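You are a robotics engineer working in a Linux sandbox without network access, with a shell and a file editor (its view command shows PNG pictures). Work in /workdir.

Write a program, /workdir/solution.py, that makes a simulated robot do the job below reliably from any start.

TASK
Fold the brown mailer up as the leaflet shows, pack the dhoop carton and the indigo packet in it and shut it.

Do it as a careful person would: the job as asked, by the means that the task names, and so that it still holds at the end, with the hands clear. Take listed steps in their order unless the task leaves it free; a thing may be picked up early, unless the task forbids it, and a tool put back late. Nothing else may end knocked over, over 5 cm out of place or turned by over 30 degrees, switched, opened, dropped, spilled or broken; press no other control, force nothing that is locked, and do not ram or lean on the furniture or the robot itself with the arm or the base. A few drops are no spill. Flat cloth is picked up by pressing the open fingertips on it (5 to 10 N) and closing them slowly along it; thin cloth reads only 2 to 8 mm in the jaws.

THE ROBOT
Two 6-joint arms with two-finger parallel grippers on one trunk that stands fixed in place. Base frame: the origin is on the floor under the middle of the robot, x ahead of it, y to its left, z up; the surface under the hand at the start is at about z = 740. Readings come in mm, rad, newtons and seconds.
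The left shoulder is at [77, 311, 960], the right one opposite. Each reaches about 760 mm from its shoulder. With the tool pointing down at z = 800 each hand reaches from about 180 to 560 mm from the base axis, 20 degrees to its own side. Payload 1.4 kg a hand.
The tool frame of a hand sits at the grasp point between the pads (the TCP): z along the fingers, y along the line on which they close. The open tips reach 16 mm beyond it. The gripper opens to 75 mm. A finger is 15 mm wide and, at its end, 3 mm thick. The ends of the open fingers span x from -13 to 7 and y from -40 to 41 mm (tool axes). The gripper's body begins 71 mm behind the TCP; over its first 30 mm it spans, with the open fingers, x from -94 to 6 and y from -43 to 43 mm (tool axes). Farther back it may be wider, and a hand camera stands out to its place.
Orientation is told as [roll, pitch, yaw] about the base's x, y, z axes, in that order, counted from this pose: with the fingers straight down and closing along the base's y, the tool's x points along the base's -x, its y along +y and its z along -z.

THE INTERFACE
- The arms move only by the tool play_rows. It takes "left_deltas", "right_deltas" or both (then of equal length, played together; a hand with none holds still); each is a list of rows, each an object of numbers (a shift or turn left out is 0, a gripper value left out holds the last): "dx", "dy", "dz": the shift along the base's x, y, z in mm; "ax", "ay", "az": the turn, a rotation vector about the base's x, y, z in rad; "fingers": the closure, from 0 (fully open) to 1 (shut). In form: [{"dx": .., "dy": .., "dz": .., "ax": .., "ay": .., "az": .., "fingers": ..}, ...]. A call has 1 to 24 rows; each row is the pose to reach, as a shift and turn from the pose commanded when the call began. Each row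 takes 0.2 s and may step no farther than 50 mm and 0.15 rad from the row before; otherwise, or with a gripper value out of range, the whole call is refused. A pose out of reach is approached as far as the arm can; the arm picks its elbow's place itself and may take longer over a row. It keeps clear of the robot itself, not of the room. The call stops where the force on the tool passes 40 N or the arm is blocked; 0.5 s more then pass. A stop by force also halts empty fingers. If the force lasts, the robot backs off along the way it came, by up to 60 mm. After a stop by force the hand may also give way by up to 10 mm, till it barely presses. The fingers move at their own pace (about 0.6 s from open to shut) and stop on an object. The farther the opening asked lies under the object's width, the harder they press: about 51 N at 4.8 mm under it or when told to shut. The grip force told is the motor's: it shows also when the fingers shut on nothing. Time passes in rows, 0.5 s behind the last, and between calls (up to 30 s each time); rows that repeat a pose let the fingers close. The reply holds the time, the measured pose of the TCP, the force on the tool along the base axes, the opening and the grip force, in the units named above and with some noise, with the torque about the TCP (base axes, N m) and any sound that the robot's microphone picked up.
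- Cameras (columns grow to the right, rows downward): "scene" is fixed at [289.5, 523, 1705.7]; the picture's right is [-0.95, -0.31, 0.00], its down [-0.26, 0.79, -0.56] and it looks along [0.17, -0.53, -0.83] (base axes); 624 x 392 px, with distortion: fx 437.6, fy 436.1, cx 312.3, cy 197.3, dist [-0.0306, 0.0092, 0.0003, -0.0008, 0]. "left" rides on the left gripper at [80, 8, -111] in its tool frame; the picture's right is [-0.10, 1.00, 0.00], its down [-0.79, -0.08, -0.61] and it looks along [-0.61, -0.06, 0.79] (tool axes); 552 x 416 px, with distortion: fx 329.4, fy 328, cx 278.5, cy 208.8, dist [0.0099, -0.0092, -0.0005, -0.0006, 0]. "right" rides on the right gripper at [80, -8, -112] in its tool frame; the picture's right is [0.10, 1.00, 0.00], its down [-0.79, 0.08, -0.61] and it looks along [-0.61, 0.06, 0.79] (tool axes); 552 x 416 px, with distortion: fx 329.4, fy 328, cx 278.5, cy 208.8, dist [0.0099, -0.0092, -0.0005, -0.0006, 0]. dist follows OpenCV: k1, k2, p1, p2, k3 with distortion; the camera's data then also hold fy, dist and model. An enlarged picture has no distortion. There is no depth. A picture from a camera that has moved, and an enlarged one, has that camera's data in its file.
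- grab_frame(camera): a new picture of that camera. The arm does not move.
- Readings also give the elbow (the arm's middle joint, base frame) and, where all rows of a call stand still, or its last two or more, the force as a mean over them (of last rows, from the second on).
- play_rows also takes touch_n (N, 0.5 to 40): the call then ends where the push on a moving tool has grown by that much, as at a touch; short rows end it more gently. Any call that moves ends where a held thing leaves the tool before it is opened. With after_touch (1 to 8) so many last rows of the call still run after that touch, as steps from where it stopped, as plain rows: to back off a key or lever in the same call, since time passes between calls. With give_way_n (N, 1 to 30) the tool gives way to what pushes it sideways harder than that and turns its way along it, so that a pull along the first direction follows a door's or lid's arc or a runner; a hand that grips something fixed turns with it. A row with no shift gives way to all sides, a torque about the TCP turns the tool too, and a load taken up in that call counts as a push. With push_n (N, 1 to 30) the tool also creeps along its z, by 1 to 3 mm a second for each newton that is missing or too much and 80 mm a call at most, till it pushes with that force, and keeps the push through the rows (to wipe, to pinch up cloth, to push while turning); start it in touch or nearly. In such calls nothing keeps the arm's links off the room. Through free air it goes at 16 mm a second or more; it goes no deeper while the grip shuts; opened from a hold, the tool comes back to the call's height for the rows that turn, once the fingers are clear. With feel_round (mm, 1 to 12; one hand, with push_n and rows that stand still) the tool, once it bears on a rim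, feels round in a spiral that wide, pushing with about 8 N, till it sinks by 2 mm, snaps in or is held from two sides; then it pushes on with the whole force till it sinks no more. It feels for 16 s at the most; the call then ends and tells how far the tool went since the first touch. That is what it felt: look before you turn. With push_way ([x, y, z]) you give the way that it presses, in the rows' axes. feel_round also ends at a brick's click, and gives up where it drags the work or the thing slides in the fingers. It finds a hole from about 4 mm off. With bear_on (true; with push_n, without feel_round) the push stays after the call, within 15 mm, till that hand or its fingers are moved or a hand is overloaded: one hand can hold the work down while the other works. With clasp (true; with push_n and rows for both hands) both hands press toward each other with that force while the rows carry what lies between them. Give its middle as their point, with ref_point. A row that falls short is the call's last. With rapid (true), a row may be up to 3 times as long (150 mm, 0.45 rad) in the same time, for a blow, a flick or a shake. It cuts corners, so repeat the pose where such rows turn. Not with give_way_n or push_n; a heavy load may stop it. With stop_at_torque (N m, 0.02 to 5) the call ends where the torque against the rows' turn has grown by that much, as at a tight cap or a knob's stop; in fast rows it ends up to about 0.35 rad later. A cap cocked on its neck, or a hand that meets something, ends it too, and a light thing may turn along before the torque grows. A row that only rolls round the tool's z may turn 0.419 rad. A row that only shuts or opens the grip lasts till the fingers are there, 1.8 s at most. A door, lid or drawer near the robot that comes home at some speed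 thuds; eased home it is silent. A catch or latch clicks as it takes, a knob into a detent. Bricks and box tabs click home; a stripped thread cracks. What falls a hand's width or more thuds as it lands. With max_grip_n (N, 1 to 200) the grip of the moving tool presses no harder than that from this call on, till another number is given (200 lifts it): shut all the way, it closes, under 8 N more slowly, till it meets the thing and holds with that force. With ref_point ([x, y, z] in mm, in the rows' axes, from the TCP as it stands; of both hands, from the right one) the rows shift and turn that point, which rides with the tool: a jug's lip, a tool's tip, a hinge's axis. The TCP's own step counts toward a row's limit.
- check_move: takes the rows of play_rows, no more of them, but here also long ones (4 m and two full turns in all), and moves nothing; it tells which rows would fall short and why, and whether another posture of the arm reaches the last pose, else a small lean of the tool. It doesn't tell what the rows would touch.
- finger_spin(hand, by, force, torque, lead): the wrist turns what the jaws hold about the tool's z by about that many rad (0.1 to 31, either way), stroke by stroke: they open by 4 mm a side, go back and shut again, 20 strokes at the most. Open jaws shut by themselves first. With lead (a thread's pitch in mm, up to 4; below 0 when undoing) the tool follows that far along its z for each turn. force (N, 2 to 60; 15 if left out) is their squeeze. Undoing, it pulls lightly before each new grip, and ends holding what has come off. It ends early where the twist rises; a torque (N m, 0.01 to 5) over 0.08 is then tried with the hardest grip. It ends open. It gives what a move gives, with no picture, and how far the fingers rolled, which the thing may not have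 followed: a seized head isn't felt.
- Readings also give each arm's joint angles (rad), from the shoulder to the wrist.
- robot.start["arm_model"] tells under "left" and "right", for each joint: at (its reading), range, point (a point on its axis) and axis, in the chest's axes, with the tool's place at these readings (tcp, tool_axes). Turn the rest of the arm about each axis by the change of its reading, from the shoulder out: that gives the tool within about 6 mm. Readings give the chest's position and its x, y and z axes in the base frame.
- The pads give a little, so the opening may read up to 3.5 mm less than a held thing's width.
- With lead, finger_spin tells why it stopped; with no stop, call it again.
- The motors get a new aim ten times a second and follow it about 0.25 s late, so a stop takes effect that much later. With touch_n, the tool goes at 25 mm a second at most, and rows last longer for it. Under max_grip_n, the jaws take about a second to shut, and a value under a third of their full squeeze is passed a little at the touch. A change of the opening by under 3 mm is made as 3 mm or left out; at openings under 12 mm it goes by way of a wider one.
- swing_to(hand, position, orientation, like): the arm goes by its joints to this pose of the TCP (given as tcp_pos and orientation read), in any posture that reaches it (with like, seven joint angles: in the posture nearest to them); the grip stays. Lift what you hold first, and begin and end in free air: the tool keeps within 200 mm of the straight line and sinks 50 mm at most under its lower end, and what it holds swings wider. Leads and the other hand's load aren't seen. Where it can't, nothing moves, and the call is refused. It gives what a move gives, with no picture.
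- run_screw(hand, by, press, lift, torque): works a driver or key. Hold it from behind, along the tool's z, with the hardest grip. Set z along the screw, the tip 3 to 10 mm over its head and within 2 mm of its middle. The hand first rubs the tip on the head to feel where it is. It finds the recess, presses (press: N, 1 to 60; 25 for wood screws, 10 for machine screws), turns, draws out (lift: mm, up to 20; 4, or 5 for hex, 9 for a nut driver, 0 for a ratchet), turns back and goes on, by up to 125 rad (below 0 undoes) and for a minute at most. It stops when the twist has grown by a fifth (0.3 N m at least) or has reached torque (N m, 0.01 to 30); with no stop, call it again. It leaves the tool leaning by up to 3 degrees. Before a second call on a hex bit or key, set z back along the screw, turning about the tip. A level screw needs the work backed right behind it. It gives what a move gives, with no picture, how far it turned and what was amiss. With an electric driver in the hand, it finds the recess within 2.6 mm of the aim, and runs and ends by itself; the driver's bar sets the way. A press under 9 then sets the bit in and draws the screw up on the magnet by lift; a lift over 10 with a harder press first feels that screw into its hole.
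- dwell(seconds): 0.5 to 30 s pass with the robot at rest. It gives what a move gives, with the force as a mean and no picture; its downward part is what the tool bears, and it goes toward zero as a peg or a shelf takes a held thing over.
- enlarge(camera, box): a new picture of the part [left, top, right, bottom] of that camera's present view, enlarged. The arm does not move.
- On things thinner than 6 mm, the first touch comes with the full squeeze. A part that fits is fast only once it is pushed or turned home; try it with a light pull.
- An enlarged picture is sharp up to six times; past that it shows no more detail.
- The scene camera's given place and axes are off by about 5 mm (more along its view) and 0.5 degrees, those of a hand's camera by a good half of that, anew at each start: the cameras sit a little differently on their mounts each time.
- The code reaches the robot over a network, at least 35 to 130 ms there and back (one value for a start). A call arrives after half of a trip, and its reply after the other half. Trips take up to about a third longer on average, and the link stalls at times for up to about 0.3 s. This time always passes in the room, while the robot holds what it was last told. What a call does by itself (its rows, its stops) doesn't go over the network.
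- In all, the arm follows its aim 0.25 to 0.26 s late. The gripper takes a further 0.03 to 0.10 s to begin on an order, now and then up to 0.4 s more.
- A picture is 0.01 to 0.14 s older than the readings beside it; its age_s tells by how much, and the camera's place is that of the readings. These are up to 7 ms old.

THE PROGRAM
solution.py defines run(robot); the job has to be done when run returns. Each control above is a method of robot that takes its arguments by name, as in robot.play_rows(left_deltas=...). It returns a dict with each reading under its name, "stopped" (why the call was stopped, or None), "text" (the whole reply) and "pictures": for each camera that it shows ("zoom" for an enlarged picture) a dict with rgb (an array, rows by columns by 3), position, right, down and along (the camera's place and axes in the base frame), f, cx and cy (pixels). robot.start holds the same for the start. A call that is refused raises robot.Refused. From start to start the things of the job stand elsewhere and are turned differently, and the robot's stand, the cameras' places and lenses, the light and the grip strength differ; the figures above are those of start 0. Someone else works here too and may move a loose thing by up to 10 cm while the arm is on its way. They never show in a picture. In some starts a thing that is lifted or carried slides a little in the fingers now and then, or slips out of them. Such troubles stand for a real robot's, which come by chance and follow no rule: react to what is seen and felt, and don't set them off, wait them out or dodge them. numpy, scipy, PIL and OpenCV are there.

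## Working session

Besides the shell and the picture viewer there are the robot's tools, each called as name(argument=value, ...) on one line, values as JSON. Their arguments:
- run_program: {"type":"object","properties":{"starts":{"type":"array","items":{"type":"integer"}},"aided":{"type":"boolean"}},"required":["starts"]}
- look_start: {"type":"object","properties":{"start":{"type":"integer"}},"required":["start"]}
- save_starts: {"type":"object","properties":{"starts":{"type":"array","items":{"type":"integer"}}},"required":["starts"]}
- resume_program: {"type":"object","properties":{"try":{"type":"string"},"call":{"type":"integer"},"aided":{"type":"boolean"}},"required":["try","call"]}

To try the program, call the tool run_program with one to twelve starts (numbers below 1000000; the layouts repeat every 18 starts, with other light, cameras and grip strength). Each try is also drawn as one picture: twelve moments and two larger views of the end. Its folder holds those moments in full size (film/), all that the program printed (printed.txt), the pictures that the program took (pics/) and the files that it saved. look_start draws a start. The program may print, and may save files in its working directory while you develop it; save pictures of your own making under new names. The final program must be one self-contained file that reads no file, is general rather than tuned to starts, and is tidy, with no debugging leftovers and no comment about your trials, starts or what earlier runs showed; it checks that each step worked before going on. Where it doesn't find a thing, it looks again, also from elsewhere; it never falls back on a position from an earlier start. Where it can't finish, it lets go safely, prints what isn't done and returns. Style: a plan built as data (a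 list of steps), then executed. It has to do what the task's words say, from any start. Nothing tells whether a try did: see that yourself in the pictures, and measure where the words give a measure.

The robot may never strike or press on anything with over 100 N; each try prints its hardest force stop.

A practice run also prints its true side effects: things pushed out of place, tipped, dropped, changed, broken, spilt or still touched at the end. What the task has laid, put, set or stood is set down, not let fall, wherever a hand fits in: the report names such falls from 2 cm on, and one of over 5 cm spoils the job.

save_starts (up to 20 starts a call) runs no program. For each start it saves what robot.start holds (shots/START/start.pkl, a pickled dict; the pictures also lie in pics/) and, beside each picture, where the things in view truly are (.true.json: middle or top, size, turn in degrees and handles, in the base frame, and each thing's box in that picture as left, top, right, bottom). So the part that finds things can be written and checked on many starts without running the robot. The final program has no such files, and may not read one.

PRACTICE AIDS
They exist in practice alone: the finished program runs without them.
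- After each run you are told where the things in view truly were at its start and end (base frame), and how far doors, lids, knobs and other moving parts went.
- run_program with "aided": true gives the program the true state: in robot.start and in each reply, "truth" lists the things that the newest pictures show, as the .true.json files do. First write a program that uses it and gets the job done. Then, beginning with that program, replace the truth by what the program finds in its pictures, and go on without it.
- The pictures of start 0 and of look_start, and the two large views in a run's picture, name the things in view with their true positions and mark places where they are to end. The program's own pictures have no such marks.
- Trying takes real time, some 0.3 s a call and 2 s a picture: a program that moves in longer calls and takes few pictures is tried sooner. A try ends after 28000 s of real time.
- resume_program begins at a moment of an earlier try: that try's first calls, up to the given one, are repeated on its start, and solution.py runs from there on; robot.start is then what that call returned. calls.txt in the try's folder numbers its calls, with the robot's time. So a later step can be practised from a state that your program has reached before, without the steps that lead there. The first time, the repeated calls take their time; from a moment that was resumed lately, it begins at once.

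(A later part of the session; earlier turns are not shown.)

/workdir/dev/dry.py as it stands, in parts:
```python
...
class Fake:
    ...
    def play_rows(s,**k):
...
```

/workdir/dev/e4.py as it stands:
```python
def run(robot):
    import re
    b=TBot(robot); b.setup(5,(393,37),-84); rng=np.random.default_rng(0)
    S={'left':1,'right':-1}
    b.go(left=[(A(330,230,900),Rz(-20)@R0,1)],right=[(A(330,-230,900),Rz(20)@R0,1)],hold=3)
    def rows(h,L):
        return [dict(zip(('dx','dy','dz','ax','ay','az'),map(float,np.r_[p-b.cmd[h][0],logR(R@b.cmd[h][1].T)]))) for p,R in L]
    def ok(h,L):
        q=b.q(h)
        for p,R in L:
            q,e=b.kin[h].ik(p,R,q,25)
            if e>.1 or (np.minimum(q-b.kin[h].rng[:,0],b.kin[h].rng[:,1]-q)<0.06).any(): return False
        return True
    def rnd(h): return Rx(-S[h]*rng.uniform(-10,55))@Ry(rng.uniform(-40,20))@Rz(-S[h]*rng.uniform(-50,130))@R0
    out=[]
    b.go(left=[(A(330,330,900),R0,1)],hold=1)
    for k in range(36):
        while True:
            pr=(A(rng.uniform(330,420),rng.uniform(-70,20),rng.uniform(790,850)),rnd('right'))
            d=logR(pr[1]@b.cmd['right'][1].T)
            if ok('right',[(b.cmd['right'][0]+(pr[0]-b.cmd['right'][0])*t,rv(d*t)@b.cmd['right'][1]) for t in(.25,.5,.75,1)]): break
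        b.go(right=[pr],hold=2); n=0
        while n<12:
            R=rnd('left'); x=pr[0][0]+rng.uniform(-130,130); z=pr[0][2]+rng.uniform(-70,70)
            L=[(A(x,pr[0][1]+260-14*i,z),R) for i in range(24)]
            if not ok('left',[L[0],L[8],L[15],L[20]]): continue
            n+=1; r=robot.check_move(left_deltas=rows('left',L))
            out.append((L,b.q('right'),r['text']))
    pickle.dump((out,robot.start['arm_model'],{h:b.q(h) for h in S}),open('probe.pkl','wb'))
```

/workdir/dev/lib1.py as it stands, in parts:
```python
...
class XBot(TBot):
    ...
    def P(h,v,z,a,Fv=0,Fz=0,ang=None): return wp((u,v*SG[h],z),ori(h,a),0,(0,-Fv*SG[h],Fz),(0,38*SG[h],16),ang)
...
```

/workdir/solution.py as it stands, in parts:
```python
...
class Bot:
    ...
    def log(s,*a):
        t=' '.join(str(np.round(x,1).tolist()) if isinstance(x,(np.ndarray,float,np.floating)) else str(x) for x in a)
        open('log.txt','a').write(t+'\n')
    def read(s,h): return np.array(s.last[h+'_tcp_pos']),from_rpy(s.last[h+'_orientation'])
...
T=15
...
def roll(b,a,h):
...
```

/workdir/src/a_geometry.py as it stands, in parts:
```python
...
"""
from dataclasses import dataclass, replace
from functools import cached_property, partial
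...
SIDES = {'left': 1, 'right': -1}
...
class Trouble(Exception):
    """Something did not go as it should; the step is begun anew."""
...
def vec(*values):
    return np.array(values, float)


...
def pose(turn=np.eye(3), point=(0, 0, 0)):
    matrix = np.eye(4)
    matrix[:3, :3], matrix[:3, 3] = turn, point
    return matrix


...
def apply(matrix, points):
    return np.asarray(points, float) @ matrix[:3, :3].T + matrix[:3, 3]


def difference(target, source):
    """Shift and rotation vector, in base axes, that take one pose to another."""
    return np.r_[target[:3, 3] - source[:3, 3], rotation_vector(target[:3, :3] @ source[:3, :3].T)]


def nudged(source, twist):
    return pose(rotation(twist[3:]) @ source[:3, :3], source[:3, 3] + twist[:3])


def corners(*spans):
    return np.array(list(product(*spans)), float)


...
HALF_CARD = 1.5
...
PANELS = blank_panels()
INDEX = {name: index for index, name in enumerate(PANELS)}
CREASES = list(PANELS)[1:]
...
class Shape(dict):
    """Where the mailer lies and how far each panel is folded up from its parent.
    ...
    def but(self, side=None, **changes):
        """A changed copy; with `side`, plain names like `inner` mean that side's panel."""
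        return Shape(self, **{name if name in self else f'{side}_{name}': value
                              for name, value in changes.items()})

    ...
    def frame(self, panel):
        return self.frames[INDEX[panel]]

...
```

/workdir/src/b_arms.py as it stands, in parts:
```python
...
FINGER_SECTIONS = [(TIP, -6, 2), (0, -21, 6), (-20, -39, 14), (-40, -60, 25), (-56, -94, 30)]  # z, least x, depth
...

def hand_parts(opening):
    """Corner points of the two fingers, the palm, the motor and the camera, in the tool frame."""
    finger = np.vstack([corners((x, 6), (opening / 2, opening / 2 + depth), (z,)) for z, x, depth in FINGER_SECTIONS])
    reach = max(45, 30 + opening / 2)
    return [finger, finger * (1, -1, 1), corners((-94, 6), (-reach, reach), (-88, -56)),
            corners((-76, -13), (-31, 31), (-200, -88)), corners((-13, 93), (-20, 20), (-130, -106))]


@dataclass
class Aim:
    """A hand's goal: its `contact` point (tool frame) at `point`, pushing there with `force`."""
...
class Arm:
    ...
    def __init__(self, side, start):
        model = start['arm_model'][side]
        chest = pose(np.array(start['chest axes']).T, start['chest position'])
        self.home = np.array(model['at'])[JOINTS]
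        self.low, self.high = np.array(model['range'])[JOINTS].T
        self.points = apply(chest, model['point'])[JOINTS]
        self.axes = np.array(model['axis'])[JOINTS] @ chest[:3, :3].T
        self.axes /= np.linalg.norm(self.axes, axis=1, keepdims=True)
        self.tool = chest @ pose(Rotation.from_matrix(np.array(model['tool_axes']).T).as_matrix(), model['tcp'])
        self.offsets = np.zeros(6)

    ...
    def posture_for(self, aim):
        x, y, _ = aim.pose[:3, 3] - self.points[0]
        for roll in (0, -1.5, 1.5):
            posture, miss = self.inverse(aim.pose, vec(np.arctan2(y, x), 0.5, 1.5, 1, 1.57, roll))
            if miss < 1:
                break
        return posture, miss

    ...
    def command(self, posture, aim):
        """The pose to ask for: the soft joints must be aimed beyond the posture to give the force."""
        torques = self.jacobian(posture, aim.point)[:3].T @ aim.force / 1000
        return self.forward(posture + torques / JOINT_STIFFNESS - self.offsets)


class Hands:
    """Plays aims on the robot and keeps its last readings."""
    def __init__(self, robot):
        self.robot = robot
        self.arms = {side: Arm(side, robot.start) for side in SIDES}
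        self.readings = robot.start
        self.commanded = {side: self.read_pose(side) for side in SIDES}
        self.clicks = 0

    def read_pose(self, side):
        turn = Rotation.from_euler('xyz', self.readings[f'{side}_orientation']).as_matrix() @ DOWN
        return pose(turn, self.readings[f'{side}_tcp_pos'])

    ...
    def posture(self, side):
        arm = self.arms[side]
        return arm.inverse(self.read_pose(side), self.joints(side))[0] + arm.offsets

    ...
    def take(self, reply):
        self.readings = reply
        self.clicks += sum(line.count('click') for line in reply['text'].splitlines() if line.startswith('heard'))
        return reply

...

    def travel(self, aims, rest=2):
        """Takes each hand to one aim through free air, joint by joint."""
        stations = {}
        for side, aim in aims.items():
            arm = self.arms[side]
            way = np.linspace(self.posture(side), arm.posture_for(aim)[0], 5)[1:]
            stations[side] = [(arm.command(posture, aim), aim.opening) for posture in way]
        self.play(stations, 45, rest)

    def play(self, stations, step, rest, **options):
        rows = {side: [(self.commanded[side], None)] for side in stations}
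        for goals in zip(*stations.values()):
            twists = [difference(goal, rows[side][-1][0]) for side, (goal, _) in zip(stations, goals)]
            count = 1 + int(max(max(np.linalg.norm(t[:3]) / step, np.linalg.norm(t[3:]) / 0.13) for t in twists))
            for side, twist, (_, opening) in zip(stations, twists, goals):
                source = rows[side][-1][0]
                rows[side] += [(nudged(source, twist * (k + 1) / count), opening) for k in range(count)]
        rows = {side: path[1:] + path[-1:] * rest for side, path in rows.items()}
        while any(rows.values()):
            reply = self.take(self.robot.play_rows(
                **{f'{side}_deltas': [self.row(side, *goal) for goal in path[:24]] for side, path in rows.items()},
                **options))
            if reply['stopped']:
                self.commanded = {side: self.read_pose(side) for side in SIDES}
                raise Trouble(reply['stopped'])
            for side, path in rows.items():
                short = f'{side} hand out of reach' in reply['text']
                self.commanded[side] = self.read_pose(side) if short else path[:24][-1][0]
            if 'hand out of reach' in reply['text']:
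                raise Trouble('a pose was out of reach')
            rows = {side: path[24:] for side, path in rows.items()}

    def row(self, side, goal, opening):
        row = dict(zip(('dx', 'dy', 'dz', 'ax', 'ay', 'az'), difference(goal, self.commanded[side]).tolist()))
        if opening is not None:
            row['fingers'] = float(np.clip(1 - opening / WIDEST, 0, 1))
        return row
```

```bash
cd /workdir && python3 - <<'E'
import re
s=open('src/b_arms.py').read()
a=s.index("    def travel(self"); b=s.index("    def row(self")
s=s[:a]+'''    def travel(self, aims, rest=2):
        """Takes each hand to one aim through free air, joint by joint."""
        stations = {}
        for side, aim in aims.items():
            arm = self.arms[side]
            way = np.linspace(self.posture(side), arm.posture_for(aim)[0], 5)[1:]
            stations[side] = [(arm.command(posture, aim), aim.opening) for posture in way]
        self.play(stations, 45, rest)
        for side in self.unsure & set(aims):
            self.commanded[side] = self.read_pose(side)
            self.unsure.remove(side)

    def play(self, stations, step, rest, **options):
        rows = {side: [(self.commanded[side], None)] for side in stations}
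        for goals in zip(*stations.values()):
            twists = [difference(goal, rows[side][-1][0]) for side, (goal, _) in zip(stations, goals)]
            count = 1 + int(max(max(np.linalg.norm(t[:3]) / step, np.linalg.norm(t[3:]) / 0.13) for t in twists))
            for side, twist, (_, opening) in zip(stations, twists, goals):
                source = rows[side][-1][0]
                rows[side] += [(nudged(source, twist * (k + 1) / count), opening) for k in range(count)]
        rows = {side: path[1:] + path[-1:] * rest for side, path in rows.items()}
        while any(rows.values()):
            deltas = {f'{side}_deltas': [self.row(side, *goal) for goal in path[:24]] for side, path in rows.items()}
            reply = self.take(self.robot.play_rows(**deltas, **options))
            if reply['stopped']:
                self.commanded = {side: self.read_pose(side) for side in SIDES}
                self.unsure.clear()
                if 'left the tool' not in reply['stopped']:
                    raise Trouble(reply['stopped'])
                done = int(re.search(r'row (\\d+)', reply['stopped'])[1]) - 1
                return self.play({side: path[done:] for side, path in rows.items()}, step, 0, **options)
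            self.note_commands({side: path[:24] for side, path in rows.items()}, reply['text'])
            rows = {side: path[24:] for side, path in rows.items()}

    def note_commands(self, rows, text):
        """Keeps track of the commanded poses, which stay behind where the last row fell short."""
        failed = []
        for side, path in rows.items():
            self.commanded[side] = path[-1][0]
            short = re.search(rf'{side} hand out of reach[^(]*\\b{len(path)} \\(.*short by ([\\d.]+) mm', text)
            if short:
                self.unsure.add(side)
                if float(short[1]) > 12:
                    self.commanded[side] = self.read_pose(side)
                    failed.append(side)
        if failed:
            raise Trouble(f'the {failed[0]} hand could not get to its aim')

'''+s[b:]
s=s.replace("        self.clicks = 0\n","        self.unsure = set()\n        self.clicks = 0\n")
open('src/b_arms.py','w').write(s)
s=open('src/a_geometry.py').read().replace("from dataclasses","import re\nfrom dataclasses",1); open('src/a_geometry.py','w').write(s)
E
grep -h -o -E "hand out of reach[^|]*" runs/*/log.txt runs/*/printed.txt | cut -c1-200 | grep -E "rows|, [0-9]" | shuf -n 5 --random-source=solution.py
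cat > src/c_vision.py <<'E'
# ---------------------------------------------------------------------------------------------------
# Seeing the mailer
# ---------------------------------------------------------------------------------------------------

BLANK_CORNER, BLANK_CELL = vec(-125, -232), 0.5


def blank_map():
    """The panel at each spot of the flat blank, -1 beside it."""
    labels = np.full((930, 840), -1, np.int16)
    for index, panel in enumerate(PANELS.values()):
        cv2.fillPoly(labels, [np.round((panel.outline - BLANK_CORNER) / BLANK_CELL).astype(np.int32)], index)
    return labels


def blank_edges():
    """Rows of points on the panels' edges: panel, u, v, outward direction, and the crease there or -1."""
    rows = []
    for name, panel in PANELS.items():
        outline = np.array(panel.outline, float)
        middle = outline.mean(axis=0)
        joined = [other for other in CREASES if name in (other, PANELS[other].parent)]
        for a, b in zip(outline, np.roll(outline, -1, axis=0)):
            length = np.linalg.norm(b - a)
            normal = vec(b[1] - a[1], a[0] - b[0]) / length
            normal *= np.sign(normal @ (a - middle))
            on = [INDEX[other] for other in joined
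                  if np.abs(([a, b] - vec(*PANELS[other].crease)) @ PANELS[other].outward).max() < 0.1]
            count = int(length / 5)
            for k in range(count):
                rows.append((INDEX[name], *(a + (b - a) * (k + 0.5) / count), *normal, on[0] if on else -1))
    return np.array(rows)


BLANK_MAP, BLANK_EDGES = blank_map(), blank_edges()


def ramp(values, low, high):
    return np.clip((values - low) / (high - low), 0, 1)


def sample(image, pixels, outside=0):
    flat = pixels.reshape(len(pixels), -1, 2).astype(np.float32)
    return cv2.remap(image, flat, None, cv2.INTER_LINEAR, borderValue=outside).reshape(pixels.shape[:-1])


def camera_pose(picture):
    axes = np.column_stack([picture['right'], picture['down'], picture['along']])
    return pose(Rotation.from_matrix(axes).as_matrix(), picture['position'])


class View:
    """A picture without distortion or colour cast, its camera's pose, and what the robot hides in it."""

    def __init__(self, picture, camera, robot_parts):
        self.camera = camera
        self.focal = vec(picture['f'], picture.get('fy', picture['f']))
        self.centre = vec(picture['cx'], picture['cy'])
        lens = np.vstack([np.column_stack([np.diag(self.focal), self.centre]), Z])
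        rgb = cv2.undistort(picture['rgb'], lens, np.array(picture.get('dist', [0.0] * 5)))
        rgb = cv2.GaussianBlur(rgb.astype(np.float32), (0, 0), 0.7)
        self.hidden = self.robot_mask(rgb, robot_parts)
        self.rgb = rgb = rgb / self.colour_cast(rgb)
        red, green, blue = np.moveaxis(rgb, 2, 0)
        self.light = np.log(red + green + 10)
        self.warmth = red - blue
        saturation = self.warmth / (red + blue + 6)
        hue = (green - blue) / np.maximum(self.warmth, 1)
        self.card = (ramp(saturation, 0.1, 0.2) * ramp(saturation, 0.66, 0.56)
                     * ramp(hue, 0.3, 0.38) * ramp(hue, 0.8, 0.7))
        grid = np.stack(np.meshgrid(np.arange(3, rgb.shape[1], 6), np.arange(3, rgb.shape[0], 6)), -1).reshape(-1, 2)
        grid = grid[self.hidden[grid[:, 1], grid[:, 0]] == 0]
        self.grid = self.rays(grid), self.card[grid[:, 1], grid[:, 0]], self.light[grid[:, 1], grid[:, 0]]

    def robot_mask(self, rgb, parts):
        mask = np.zeros(rgb.shape[:2], np.float32)
        for part in parts:
            pixels, depth = self.project(part)
            if depth.min() > 5:
                cv2.fillConvexPoly(mask, cv2.convexHull(pixels.clip(-5000, 5000).astype(np.int32)), 1)
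        near = cv2.dilate(mask, np.ones((31, 31)))
        black = (rgb.max(axis=2) < 70) & (np.ptp(rgb, axis=2) < 12)
        return cv2.dilate(np.maximum(mask, near * black), np.ones((7, 7)))

    def colour_cast(self, rgb):
        """The tint of the grey table."""
        colours = rgb[::4, ::4][self.hidden[::4, ::4] == 0]
        grey = colours[(np.ptp(colours, axis=1) < 0.3 * colours.max(axis=1)) & (colours[:, 0] < 1.12 * colours[:, 2])
                       & (colours.min(axis=1) > 50) & (colours.max(axis=1) < 235)]
        if len(grey) < 200:
            return np.ones(3, np.float32)
        return np.median(grey / grey.mean(axis=1, keepdims=True), axis=0)

    def project(self, points):
        local = (points - self.camera[:3, 3]) @ self.camera[:3, :3]
        return local[:, :2] / np.maximum(local[:, 2:], 1) * self.focal + self.centre, local[:, 2]

    def rays(self, pixels):
        return np.column_stack([(pixels - self.centre) / self.focal, np.ones(len(pixels))])

    def on_level(self, pixels, height):
        rays = self.rays(pixels) @ self.camera[:3, :3].T
        return self.camera[:3, 3] + rays * (height - self.camera[2, 3]) / np.minimum(rays[:, 2:], -0.01)

    def panels_hit(self, shape, rays):
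        """The nearest panel along each ray, or -1."""
        seen_from = np.linalg.inv(shape.frames) @ self.camera
        eyes, ways = seen_from[:, :3, 3:], seen_from[:, :3, :3] @ rays.T
        faces = np.where(eyes[:, 2] > HALF_CARD, 2 * HALF_CARD, 0)
        depth = (faces - eyes[:, 2]) / np.where(np.abs(ways[:, 2]) < 1e-6, 1e-6, ways[:, 2])
        u, v = (((eyes[:, k] + depth * ways[:, k] - BLANK_CORNER[k]) / BLANK_CELL + 0.5)
                .clip(0, BLANK_MAP.shape[1 - k] - 1).astype(int) for k in (0, 1))
        depth[(BLANK_MAP[v, u] != np.arange(len(PANELS))[:, None]) | (depth < 0)] = np.inf
        return np.where(np.isfinite(depth.min(axis=0)), depth.argmin(axis=0), -1)

    def shades(self, shape):
        """The panel under each grid point, and the mean brightness of each panel."""
        rays, card, light = self.grid
        panels = self.panels_hit(shape, rays)
        sums, counts = (np.bincount(panels + 1, values, len(PANELS) + 1)[1:] for values in (card * light, card))
        return panels, np.where(counts > 2, sums / (counts + 1e-6), np.nan)

    def mismatch(self, shape):
        """How many grid points the shape leaves unexplained: card beside it, or no even card on it."""
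        _, card, light = self.grid
        panels, shades = self.shades(shape)
        uneven = np.nan_to_num(np.minimum(((light - shades[panels]) / 0.35) ** 2, 1), nan=0.5)
        return np.where(panels < 0, card, 1 - card + 0.6 * card * uneven).sum()


class Edges:
    """The edges of a shape that should show in a view, and how strongly the picture has one nearby."""

    def __init__(self, view, shape, reach):
        self.view = view
        self.panel, crease = BLANK_EDGES[:, [0, 5]].T.astype(int)
        outward = np.column_stack([BLANK_EDGES[:, 3:5], np.zeros(len(crease))])
        facing = np.sign((np.linalg.inv(shape.frames) @ view.camera[:, 3])[:, 2] - HALF_CARD)[self.panel]
        folds = np.array([0] + [shape[name] for name in CREASES] + [0])[crease].clip(-110, 110)
        mitre = facing * HALF_CARD * np.tan(np.radians(folds) / 2)
        self.local = np.column_stack([BLANK_EDGES[:, 1:3], HALF_CARD * (1 + facing)]) - outward * mitre[:, None]

        pixels, depth = view.project(self.points(shape))
        along, out = (view.project(self.points(shape, way))[0] - pixels for way in (np.cross(outward, Z), outward))
        along /= np.linalg.norm(along, axis=1, keepdims=True) + 1e-9
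        normal = along[:, ::-1] * (1, -1)
        normal *= np.sign((normal * out).sum(axis=1, keepdims=True))
        inside, outside = (view.panels_hit(shape, view.rays(pixels + k * normal)) for k in (-2.5, 3.5))
        shades = view.shades(shape)[1]
        contrast = np.nan_to_num(shades[self.panel] - shades[outside])
        shows = ((depth > 30) & (inside == self.panel) & ((outside < 0) | (np.abs(contrast) > 0.15))
                 & (sample(view.hidden, pixels[:, None] + normal[:, None] * [[-4], [0], [4]], 1).max(axis=1) < 0.1))

        self.panel, self.local = self.panel[shows], self.local[shows]
        self.pixels, self.normal = pixels[shows], normal[shows]
        self.offsets = np.arange(-reach, reach + 0.1, 0.5)
        self.strength = np.zeros((0, len(self.offsets)))
        if shows.any():
            self.strength = self.edge_strength(along[shows], outside[shows] < 0, np.sign(contrast[shows]))

    def points(self, shape, shift=0):
        frames = shape.frames[self.panel]
        return np.einsum('nij,nj->ni', frames[:, :3, :3], self.local + shift) + frames[:, :3, 3]

    def edge_strength(self, along, outline, polarity):
        def profile(image, shift):
            line = self.pixels[:, None] + self.normal[:, None] * (self.offsets + shift)[:, None]
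            return sum(sample(image, line + k * along[:, None]) for k in (-1.5, 0, 1.5)) / 3

        view = self.view
        card_in, card_out = profile(view.card, -3), profile(view.card, 4)
        warmth = (profile(view.warmth, -1) - profile(view.warmth, 1)) / (np.abs(profile(view.warmth, -3)) + 10)
        light = (profile(view.light, -1) - profile(view.light, 1)) * polarity[:, None]
        strength = np.where(outline[:, None], 2 * warmth * (1 - card_out), 4 * light * card_out) * card_in
        clear = 1 - np.maximum(profile(view.hidden, -3), profile(view.hidden, 3))
        return np.tanh(np.maximum(strength, 0)) * clear

    def positions(self, shape):
        """How far along its normal each point has moved in the picture."""
        return ((self.view.project(self.points(shape))[0] - self.pixels) * self.normal).sum(axis=1)

    def match(self, shape, spread):
        """For each point, the way to the likeliest edge in the picture, and that edge's strength."""
        positions = self.positions(shape)
        peaks = (self.strength >= np.roll(self.strength, 1, 1)) & (self.strength > np.roll(self.strength, -1, 1))
        peaks[:, [0, -1]] = False
        score = self.strength * peaks / (1 + ((self.offsets - positions[:, None]) / (2 * spread)) ** 2)
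        rows, best = np.arange(len(score)), score.argmax(axis=1).clip(1, len(self.offsets) - 2)
        before, at, after = (self.strength[rows, best + k] for k in (-1, 0, 1))
        fine = 0.25 * np.clip((before - after) / np.minimum(before - 2 * at + after, -1e-6), -1, 1)
        return self.offsets[best] + fine - positions, at * peaks[rows, best] * (at > 0.15)

    def camera_slopes(self, shape):
        """The points' motion along their normals for a shift and a turn of the camera."""
        points = self.points(shape)
        pixels = self.view.project(points)[0]
        shift = np.column_stack([((self.view.project(points - axis * 0.1)[0] - pixels) * self.normal).sum(axis=1) * 10
                                 for axis in (X, Y, Z)])
        return np.hstack([shift, np.cross(points - self.view.camera[:3, 3], shift)])


def search_shape(views, shape, expected, doubts, scales):
    """Coarse fit: tries steps in each value of the shape for as long as they explain more of the pictures."""
    def cost(trial):
        straying = sum(np.log1p(((trial[name] - expected[name]) / doubt) ** 2) for name, doubt in doubts.items())
        return sum(view.mismatch(trial) for view in views) + 1.5 * straying

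    loose = [name for name, doubt in doubts.items() if doubt > 2]
    moves = [{name: 0.5 if name in ('yaw', 'roll') else 1} for name in loose]
    moves += [{PANELS[name].parent: 1, name: -1} for name in loose if name in PANELS and PANELS[name].parent in loose]
    best = cost(shape)
    for scale, move, sign in product(scales, moves, (1, -1)):
        for _ in range(4):
            trial = shape.but(**{name: shape[name] + sign * scale * share for name, share in move.items()})
            if (value := cost(trial)) >= best:
                break
            shape, best = trial, value
    return shape, best


@dataclass
class Fit:
    shape: Shape
    quality: float             # the share of the expected edge points that were found
    seen: np.ndarray           # the number of edge points found on each panel
    information: np.ndarray    # what the pictures alone tell about the values that were fitted


def fit_edges(views, shape, expected, doubts, camera_doubt):
    """Fine fit of the shape's values named in `doubts`, and of each view's camera pose, to the edges."""
    names, given = list(doubts), [view.camera for view in views]
    prior = np.r_[[doubts[name] for name in names], np.tile(camera_doubt, len(views))] ** -2.0
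    for reach, spread in ((16, 6), (10, 3), (6, 1.5), (4, 0.8)):
        all_edges = [Edges(view, shape, reach) for view in views]
        for _ in range(3):
            trials = [shape.but(**{name: shape[name] + 0.01}) for name in names]
            information, pull = np.zeros((len(prior),) * 2), np.zeros(len(prior))
            found = []
            for k, edges in enumerate(all_edges):
                ways, strength = edges.match(shape, spread)
                positions = edges.positions(shape)
                slopes = np.zeros((len(ways), len(prior)))
                for column, trial in enumerate(trials):
                    slopes[:, column] = (edges.positions(trial) - positions) * 100
                slopes[:, len(names) + 6 * k:][:, :6] = edges.camera_slopes(shape)
                weights = strength / (1 + (ways / spread) ** 2) / (2 * spread) ** 2
                information += slopes.T @ (slopes * weights[:, None])
                pull += slopes.T @ (weights * ways)
                found.append(edges.panel[(strength > 0) & (np.abs(ways) < 2)])
            strayed = np.concatenate([[shape[name] - expected[name] for name in names],
                                      *(difference(view.camera, camera) for view, camera in zip(views, given))])
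            step = np.linalg.solve(information + np.diag(prior), pull - prior * strayed)
            shape = shape.but(**{name: shape[name] + change for name, change in zip(names, step)})
            for view, twist in zip(views, step[len(names):].reshape(-1, 6)):
                view.camera = nudged(view.camera, twist)
    seen = np.bincount(np.concatenate(found), minlength=len(PANELS))
    return Fit(shape, seen.sum() / (10 + sum(len(edges.panel) for edges in all_edges)), seen, information)


E
cat > dev/core.py <<'E'
import glob,sys,os,pickle,json,time
for _f in sorted(glob.glob('/workdir/src/[a-z]_*.py')): exec(compile(open(_f).read(),_f,'exec'))
np.set_printoptions(suppress=True,linewidth=200,precision=2)
def overlay(view,shape,gain=1.2):
    im=np.clip(view.rgb[...,::-1]*gain,0,255).astype('u1').copy(); im[view.hidden>0]=im[view.hidden>0]*.6+(60,0,0)
    e=Edges(view,shape,4); w,s=e.match(shape,.8)
    for p,ok in zip(e.pixels,(s>0)&(abs(w)<2)): cv2.circle(im,tuple((p*16).round().astype(int)),16,(0,255,0) if ok else (0,0,255),-1,cv2.LINE_AA,4)
    return im
def sheet(ims,cols=3,scale=1,path='/tmp/a.png'):
    ims=list(ims)+[ims[0]*0]*(-len(ims)%cols); W=np.vstack([np.hstack(ims[i:i+cols]) for i in range(0,len(ims),cols)])
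    cv2.imwrite(path,cv2.resize(W,None,fx=scale,fy=scale,interpolation=cv2.INTER_AREA))
E
cat > /tmp/t1.py <<'E'
exec(open('/workdir/dev/core.py').read())
ims=[]
for s in (5,7,13):
    Zz=pickle.load(open(f'runs/005_start{s}/cal.pkl','rb')); m=Zz['truth']['brown mailer']; true=Shape.flat(x=m['centre'][0],y=m['centre'][1],yaw=m['yaw']+90)
    for i,d in enumerate(Zz['D']):
        t0=time.time(); tool=pose(d['read'][1],d['read'][0]); v=View(d['pic'],camera_pose(d['pic']),[apply(tool,p) for p in hand_parts(75)[:3]]); t1=time.time()
        sh,c=search_shape([v],true,true,dict(x=30,y=30,yaw=8),(16,8,4,2)); t2=time.time()
        c0=v.camera; f=fit_edges([v],sh,sh,{},vec(30,30,30,.1,.1,.1)); t3=time.time()
        if i%8==0: print(s,i,round(f.quality,2),f.seen.sum(),np.round([t1-t0,t2-t1,t3-t2],2),np.sqrt(np.diag(np.linalg.inv(f.information)))*(1,1,1,57,57,57)); ims.append(overlay(v,sh))
        elif f.quality<.75: print('  low',s,i,f.quality)
sheet(ims[:9])
E
python3 /tmp/t1.py
```

```text
5 0 0.61 220 [0.06 0.05 0.05] [1.08 1.51 1.35 0.21 0.24 0.13]
  low 5 2 0.5851063829787234
  low 5 4 0.4721030042918455
  low 5 5 0.5330739299610895
  low 5 6 0.6061538461538462
5 8 0.68 241 [0.04 0.05 0.05] [0.56 0.71 0.97 0.11 0.14 0.11]
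  low 5 9 0.6810810810810811
  low 5 10 0.6829268292682927
5 16 0.62 331 [0.04 0.05 0.07] [1.55 2.33 1.91 0.27 0.28 0.15]
  low 5 17 0.5010940919037199
  low 5 18 0.49591280653950953
  low 5 19 0.43333333333333335
  low 5 20 0.4581673306772908
  low 5 21 0.25968109339407747
  low 5 22 0.5693581780538303
  low 5 23 0.6152304609218436
5 24 0.75 185 [0.04 0.05 0.04] [2.02 6.01 4.16 0.88 0.53 0.27]
  low 5 25 0.7138810198300283
  low 5 26 0.652317880794702
  low 5 27 0.6802168021680217
  low 5 28 0.6042402826855123
  low 5 29 0.6335282651072125
  low 5 30 0.6644518272425249
7 0 0.53 108 [0.04 0.06 0.04] [1.67 2.19 2.95 0.4  0.33 0.2 ]
  low 7 1 0.6904761904761905
  low 7 2 0.7116564417177914
  low 7 4 0.46875
  low 7 6 0.6973684210526315
  low 7 7 0.13551401869158877
7 8 0.58 120 [0.04 0.05 0.04] [1.33 1.47 0.75 0.22 0.28 0.12]
  low 7 9 0.36807817589576547
  low 7 10 0.62
  low 7 11 0.6335078534031413
  low 7 13 0.5132075471698113
7 16 0.62 98 [0.04 0.05 0.04] [2.06 2.43 2.39 0.33 0.54 0.19]
  low 7 17 0.7089552238805971
  low 7 19 0.7102272727272727
  low 7 20 0.6340425531914894
  low 7 21 0.5945945945945946
  low 7 22 0.651685393258427
  low 7 23 0.6517857142857143
7 24 0.59 123 [0.04 0.05 0.04] [1.02 1.86 1.19 0.29 0.23 0.15]
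  low 7 25 0.7473118279569892
  low 7 26 0.6720647773279352
  low 7 27 0.7336244541484717
  low 7 28 0.7252747252747253
  low 7 29 0.5679012345679012
  low 7 30 0.7127659574468085
  low 7 31 0.6730769230769231
13 0 0.64 179 [0.04 0.05 0.05] [0.85 1.23 1.5  0.28 0.18 0.1 ]
  low 13 1 0.6710963455149501
  low 13 2 0.6381578947368421
  low 13 3 0.6382978723404256
  low 13 4 0.42011834319526625
  low 13 5 0.5952380952380952
  low 13 6 0.6578947368421053
13 8 0.71 204 [0.04 0.05 0.04] [0.82 2.25 1.54 0.26 0.19 0.2 ]
  low 13 9 0.6351931330472103
  low 13 10 0.6349809885931559
  low 13 11 0.7102803738317757
  low 13 12 0.722972972972973
  low 13 15 0.597972972972973
13 16 0.92 171 [0.04 0.05 0.04] [1.11 1.81 1.   0.25 0.22 0.11]
  low 13 23 0.6208530805687204
13 24 0.94 151 [0.04 0.05 0.04] [1.51 2.23 1.23 0.3  0.28 0.14]
  low 13 29 0.6366666666666667
```

View /tmp/a.png

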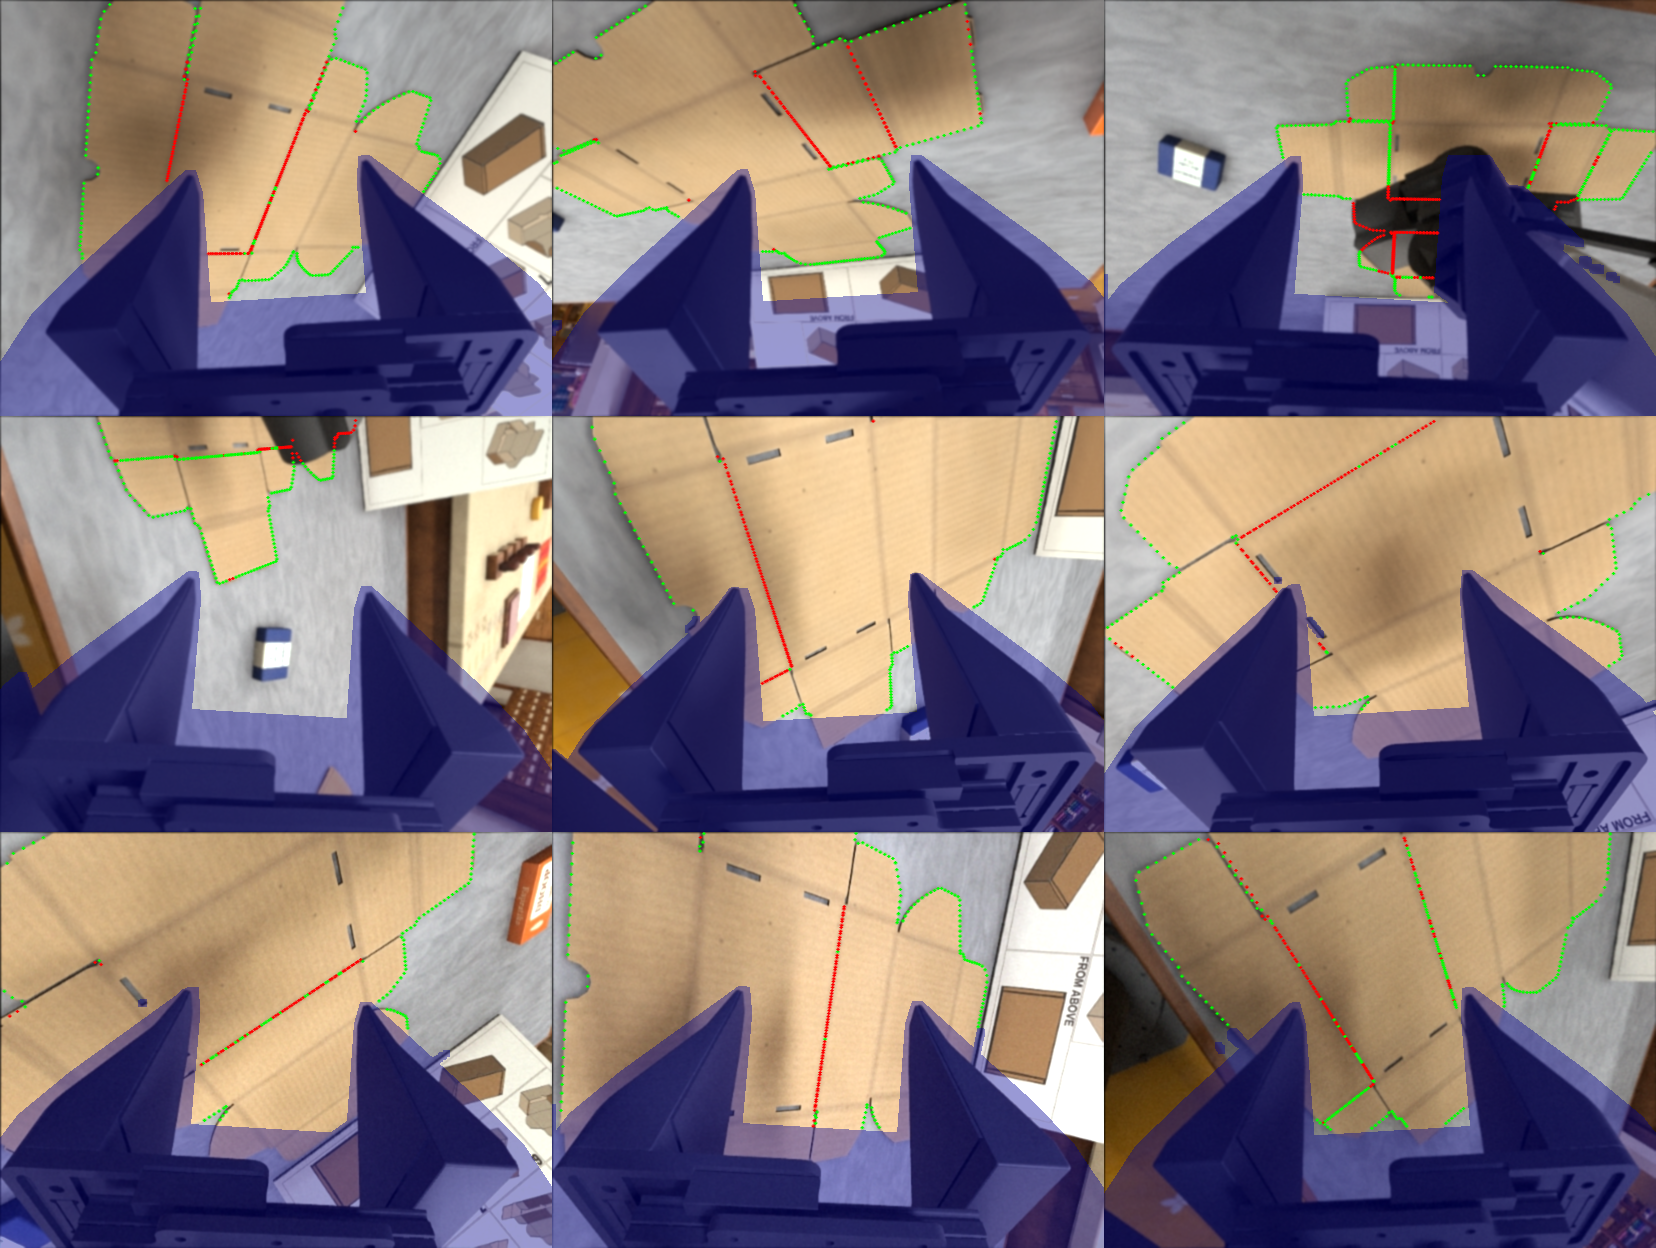

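```bash
cd /workdir && python3 - <<'E'
s=open('src/c_vision.py').read()
s=s.replace("""        facing = np.sign((np.linalg.inv(shape.frames) @ view.camera[:, 3])[:, 2] - HALF_CARD)[self.panel]
""","""        facings = np.sign((np.linalg.inv(shape.frames) @ view.camera[:, 3])[:, 2] - HALF_CARD)
        faces, facing = shape.frames[:, :3, 2] * facings[:, None], facings[self.panel]
""")
s=s.replace("""        contrast = np.nan_to_num(shades[self.panel] - shades[outside])
""","""        contrast = np.nan_to_num(shades[self.panel] - shades[outside])
        contrast[(faces[self.panel] * faces[outside]).sum(axis=1) > 0.88] = 0
""")
open('src/c_vision.py','w').write(s)
s=open('src/b_arms.py').read()
a=s.index("def hand_parts"); b=s.index("@dataclass\nclass Aim")
s=s[:a]+'''def hand_parts(opening):
    """Corner points of the fingers' pieces, the palm, the motor and the camera, in the tool frame."""
    gap = opening / 2
    sections = [corners((x, 6), (gap, gap + depth), (z,)) for z, x, depth in FINGER_SECTIONS]
    fingers = [np.vstack(pair) * (1, sign, 1) for pair in zip(sections, sections[1:]) for sign in (1, -1)]
    return fingers + [corners((-94, 6), (-45, 45), (-88, -58)), corners((-94, 6), (-gap - 30, gap + 30), (-68, -56)),
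                      corners((-76, -13), (-31, 31), (-200, -88)), corners((-13, 93), (-20, 20), (-130, -106))]


'''+s[b:]
open('src/b_arms.py','w').write(s)
E
cat > /tmp/t2.py <<'E'
exec(open('/workdir/dev/core.py').read())
def find_tip(view,light,guess):
    c,r=np.round(guess).astype(int)
    patch=light[r-22:r+22,c-22:c+22]
    dark,bright=np.percentile(patch,3),np.median(patch)
    cover=ramp(patch,0.7*bright+0.3*dark,0.3*bright+0.7*dark)
    w=cover.sum(1); k=len(w)-1-np.argmax(w[::-1]<2)
    top=k+(2-w[k])/(w[k+1]-w[k])
    cols=(cover@np.arange(44))/np.maximum(w,1e-3)
    return vec(c-22+np.interp(top+3,np.arange(44),cols),r-22+top)
out={'left':[],'right':[]}; ims=[]
for s in range(18):
    st=pickle.load(open(f'shots/{s}/start.pkl','rb'))
    class R_: start=st
    H=Hands(R_)
    for side in SIDES:
        pic=st['pictures'][side]; mount=np.linalg.inv(H.read_pose(side))@camera_pose(pic); v=View(pic,mount,[])
        g=v.project(vec((5,38.5,16),(5,-38.5,16)))[0]; L=v.rgb.max(2)
        t=np.array([find_tip(v,L,x) for x in g])
        # back-project on the plane z=16
        rays=v.rays(t)@mount[:3,:3].T; P=mount[:3,3]+rays*(16-mount[2,3])/rays[:,2:]
        out[side].append(np.r_[P[0,:2],P[1,:2]]); 
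        if s<3: print(side,mount[:3,3],v.focal,v.centre)
        for x in t:
            c,r=x.round().astype(int); im=cv2.resize(v.rgb[r-12:r+12,c-12:c+12,::-1].clip(0,255).astype('u1'),None,fx=4,fy=4,interpolation=cv2.INTER_NEAREST); cv2.circle(im,tuple(((x-(c-12,r-12)+.5)*4).astype(int)),2,(0,0,255),-1); ims.append(im)
for side in SIDES:
    o=np.array(out[side]); d=np.c_[(o[:,0]+o[:,2])/2,(o[:,1]+o[:,3])/2,o[:,1]-o[:,3],o[:,0]-o[:,2]]; print(side,np.median(d,0),d.mean(0),d.std(0)); print(d.T)
sheet(ims,12)
E
python3 /tmp/t2.py
```

```text
left [  80.54    9.46 -110.3 ] [329.4 328. ] [278.5 208.8]
right [  80.06   -8.02 -110.64] [329.4 328. ] [278.5 208.8]
left [  79.29    7.74 -110.88] [329.4 328. ] [278.5 208.8]
right [  78.89   -7.75 -108.94] [329.4 328. ] [278.5 208.8]
left [  78.95    7.96 -111.03] [329.4 328. ] [278.5 208.8]
right [  79.89   -7.91 -110.89] [329.4 328. ] [278.5 208.8]Traceback (most recent call last):
  File "/tmp/t2.py", line 19, in <module>
    t=np.array([find_tip(v,L,x) for x in g])
                ~~~~~~~~^^^^^^^
  File "/tmp/t2.py", line 8, in find_tip
    top=k+(2-w[k])/(w[k+1]-w[k])
                    ~^^^^^
IndexError: index 44 is out of bounds for axis 0 with size 44
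```

View /tmp/a.png

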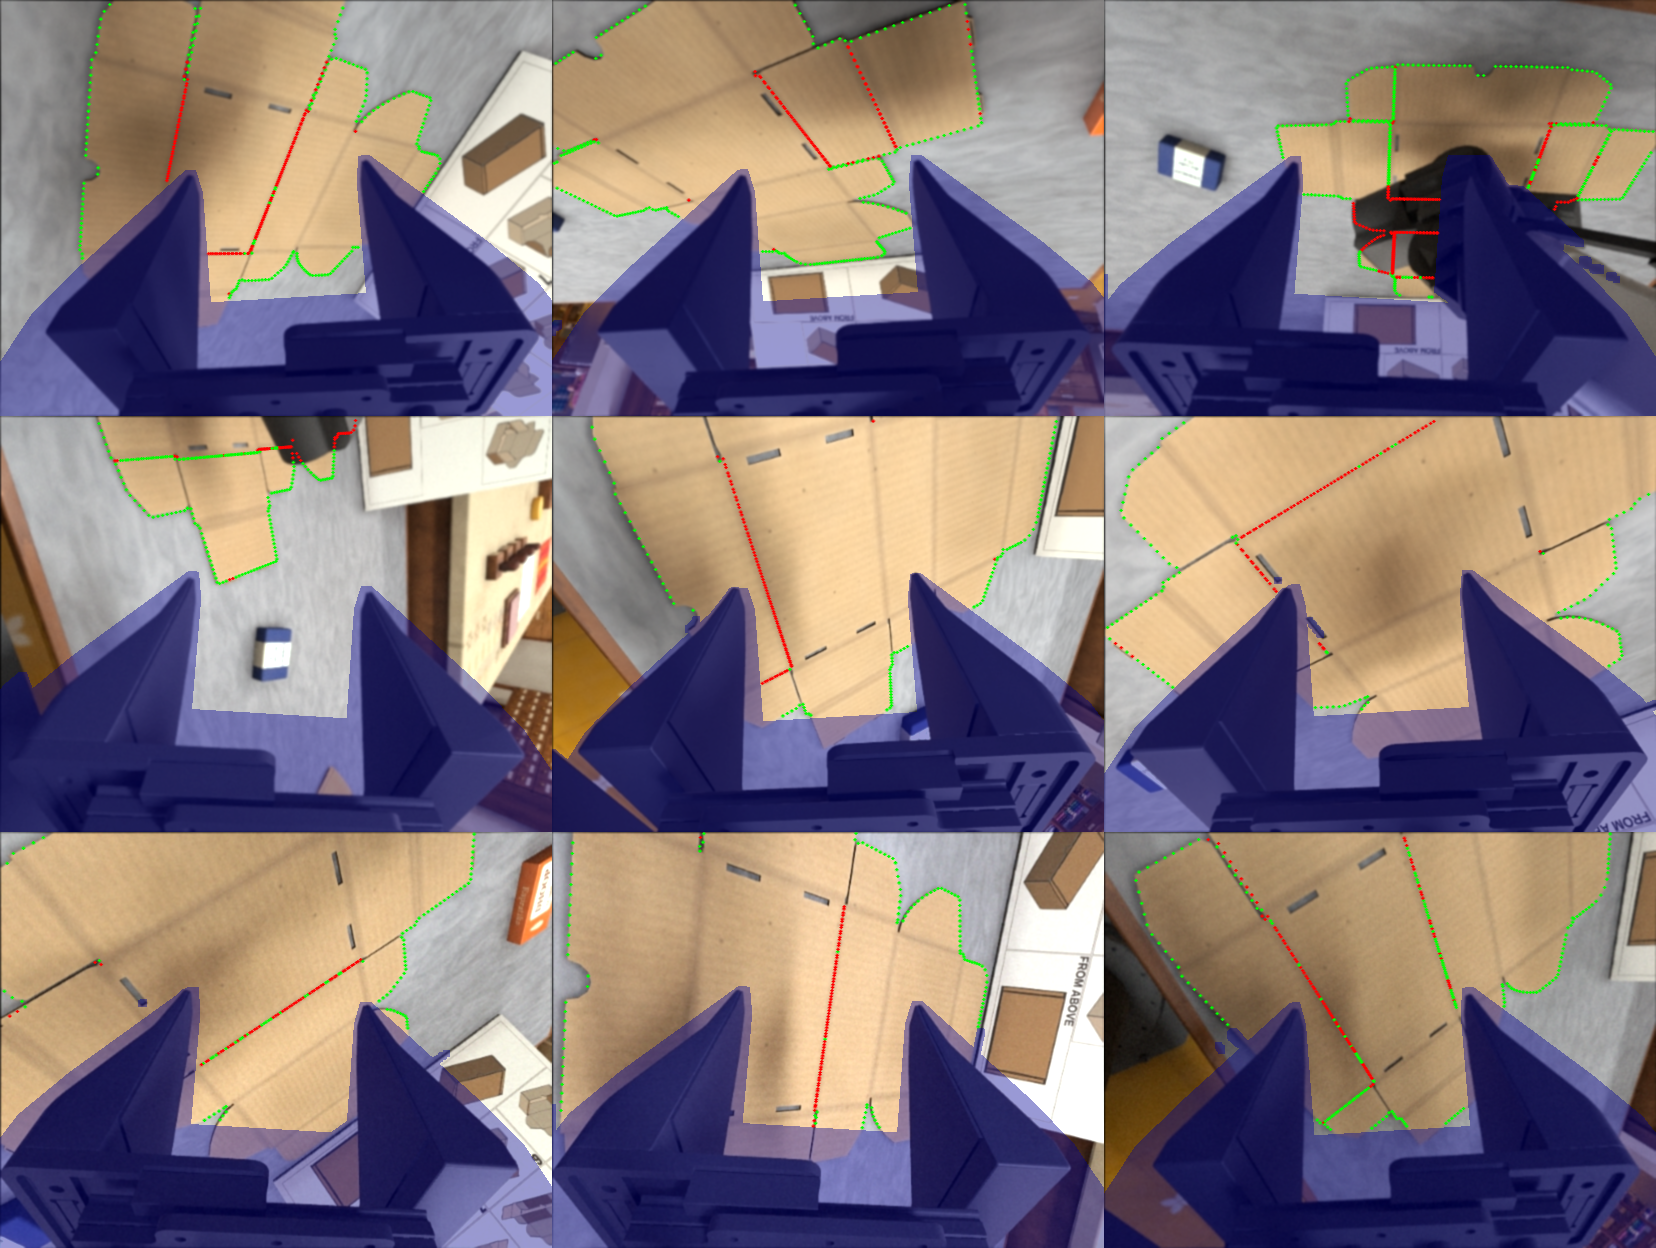

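```bash
cd /workdir && sed -i 's/k=len(w)-1-np.argmax(w\[::-1\]<2)/k=min(42,len(w)-1-np.argmax(w[::-1]<2))/' /tmp/t2.py && python3 /tmp/t2.py
```

```text
left [  80.54    9.46 -110.3 ] [329.4 328. ] [278.5 208.8]
right [  80.06   -8.02 -110.64] [329.4 328. ] [278.5 208.8]
left [  79.29    7.74 -110.88] [329.4 328. ] [278.5 208.8]
right [  78.89   -7.75 -108.94] [329.4 328. ] [278.5 208.8]
left [  78.95    7.96 -111.03] [329.4 328. ] [278.5 208.8]
right [  79.89   -7.91 -110.89] [329.4 328. ] [278.5 208.8]
left [ 4.94  0.31 78.37  0.06] [ 5.67  0.44 78.04 -0.07] [2.94 1.8  2.45 0.86]
[[ 5.94  3.88  8.02  5.15  1.29  4.51  7.11  6.64 10.74  4.72  8.96  4.13  2.33  3.57 11.91  3.14  8.21  1.74]
 [ 1.95  0.48  0.41  4.54  1.53 -0.14 -0.98 -1.75  1.52  3.19 -2.28 -2.32 -0.9  -0.8   0.21  1.84  1.54 -0.11]
 [78.84 79.36 78.75 69.16 78.34 78.45 78.14 80.33 79.12 79.6  78.08 76.84 77.84 78.4  76.96 78.16 76.74 81.62]
 [ 0.51 -0.07  0.05 -3.46  0.07 -0.01 -0.08 -0.08  0.25 -0.32 -0.11  0.41  0.2  -0.2   0.21  0.46  0.64  0.26]]
right [ 5.12 -0.01 78.8   0.05] [ 5.39  0.12 79.01  0.  ] [1.63 1.47 2.1  0.3 ]
[[ 3.76  5.1   4.19  5.47  9.09  4.73  5.14  6.7   4.84  6.75  6.06  4.37  7.88  4.4   4.1   1.8   5.93  6.75]
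 [-0.04  2.56 -2.5   2.31 -0.64  0.45  0.15 -1.11 -0.73  0.03  2.77  1.69 -0.72  1.39 -1.77  0.52 -0.99 -1.14]
 [79.3  74.02 76.46 81.96 78.39 80.89 77.66 80.18 81.82 77.76 76.31 81.56 78.37 78.75 81.82 79.66 78.84 78.44]
 [-0.13 -0.54 -0.4  -0.13  0.    0.44 -0.15  0.18  0.06  0.21  0.1   0.34  0.16  0.03 -0.37  0.35 -0.52  0.4 ]]
```

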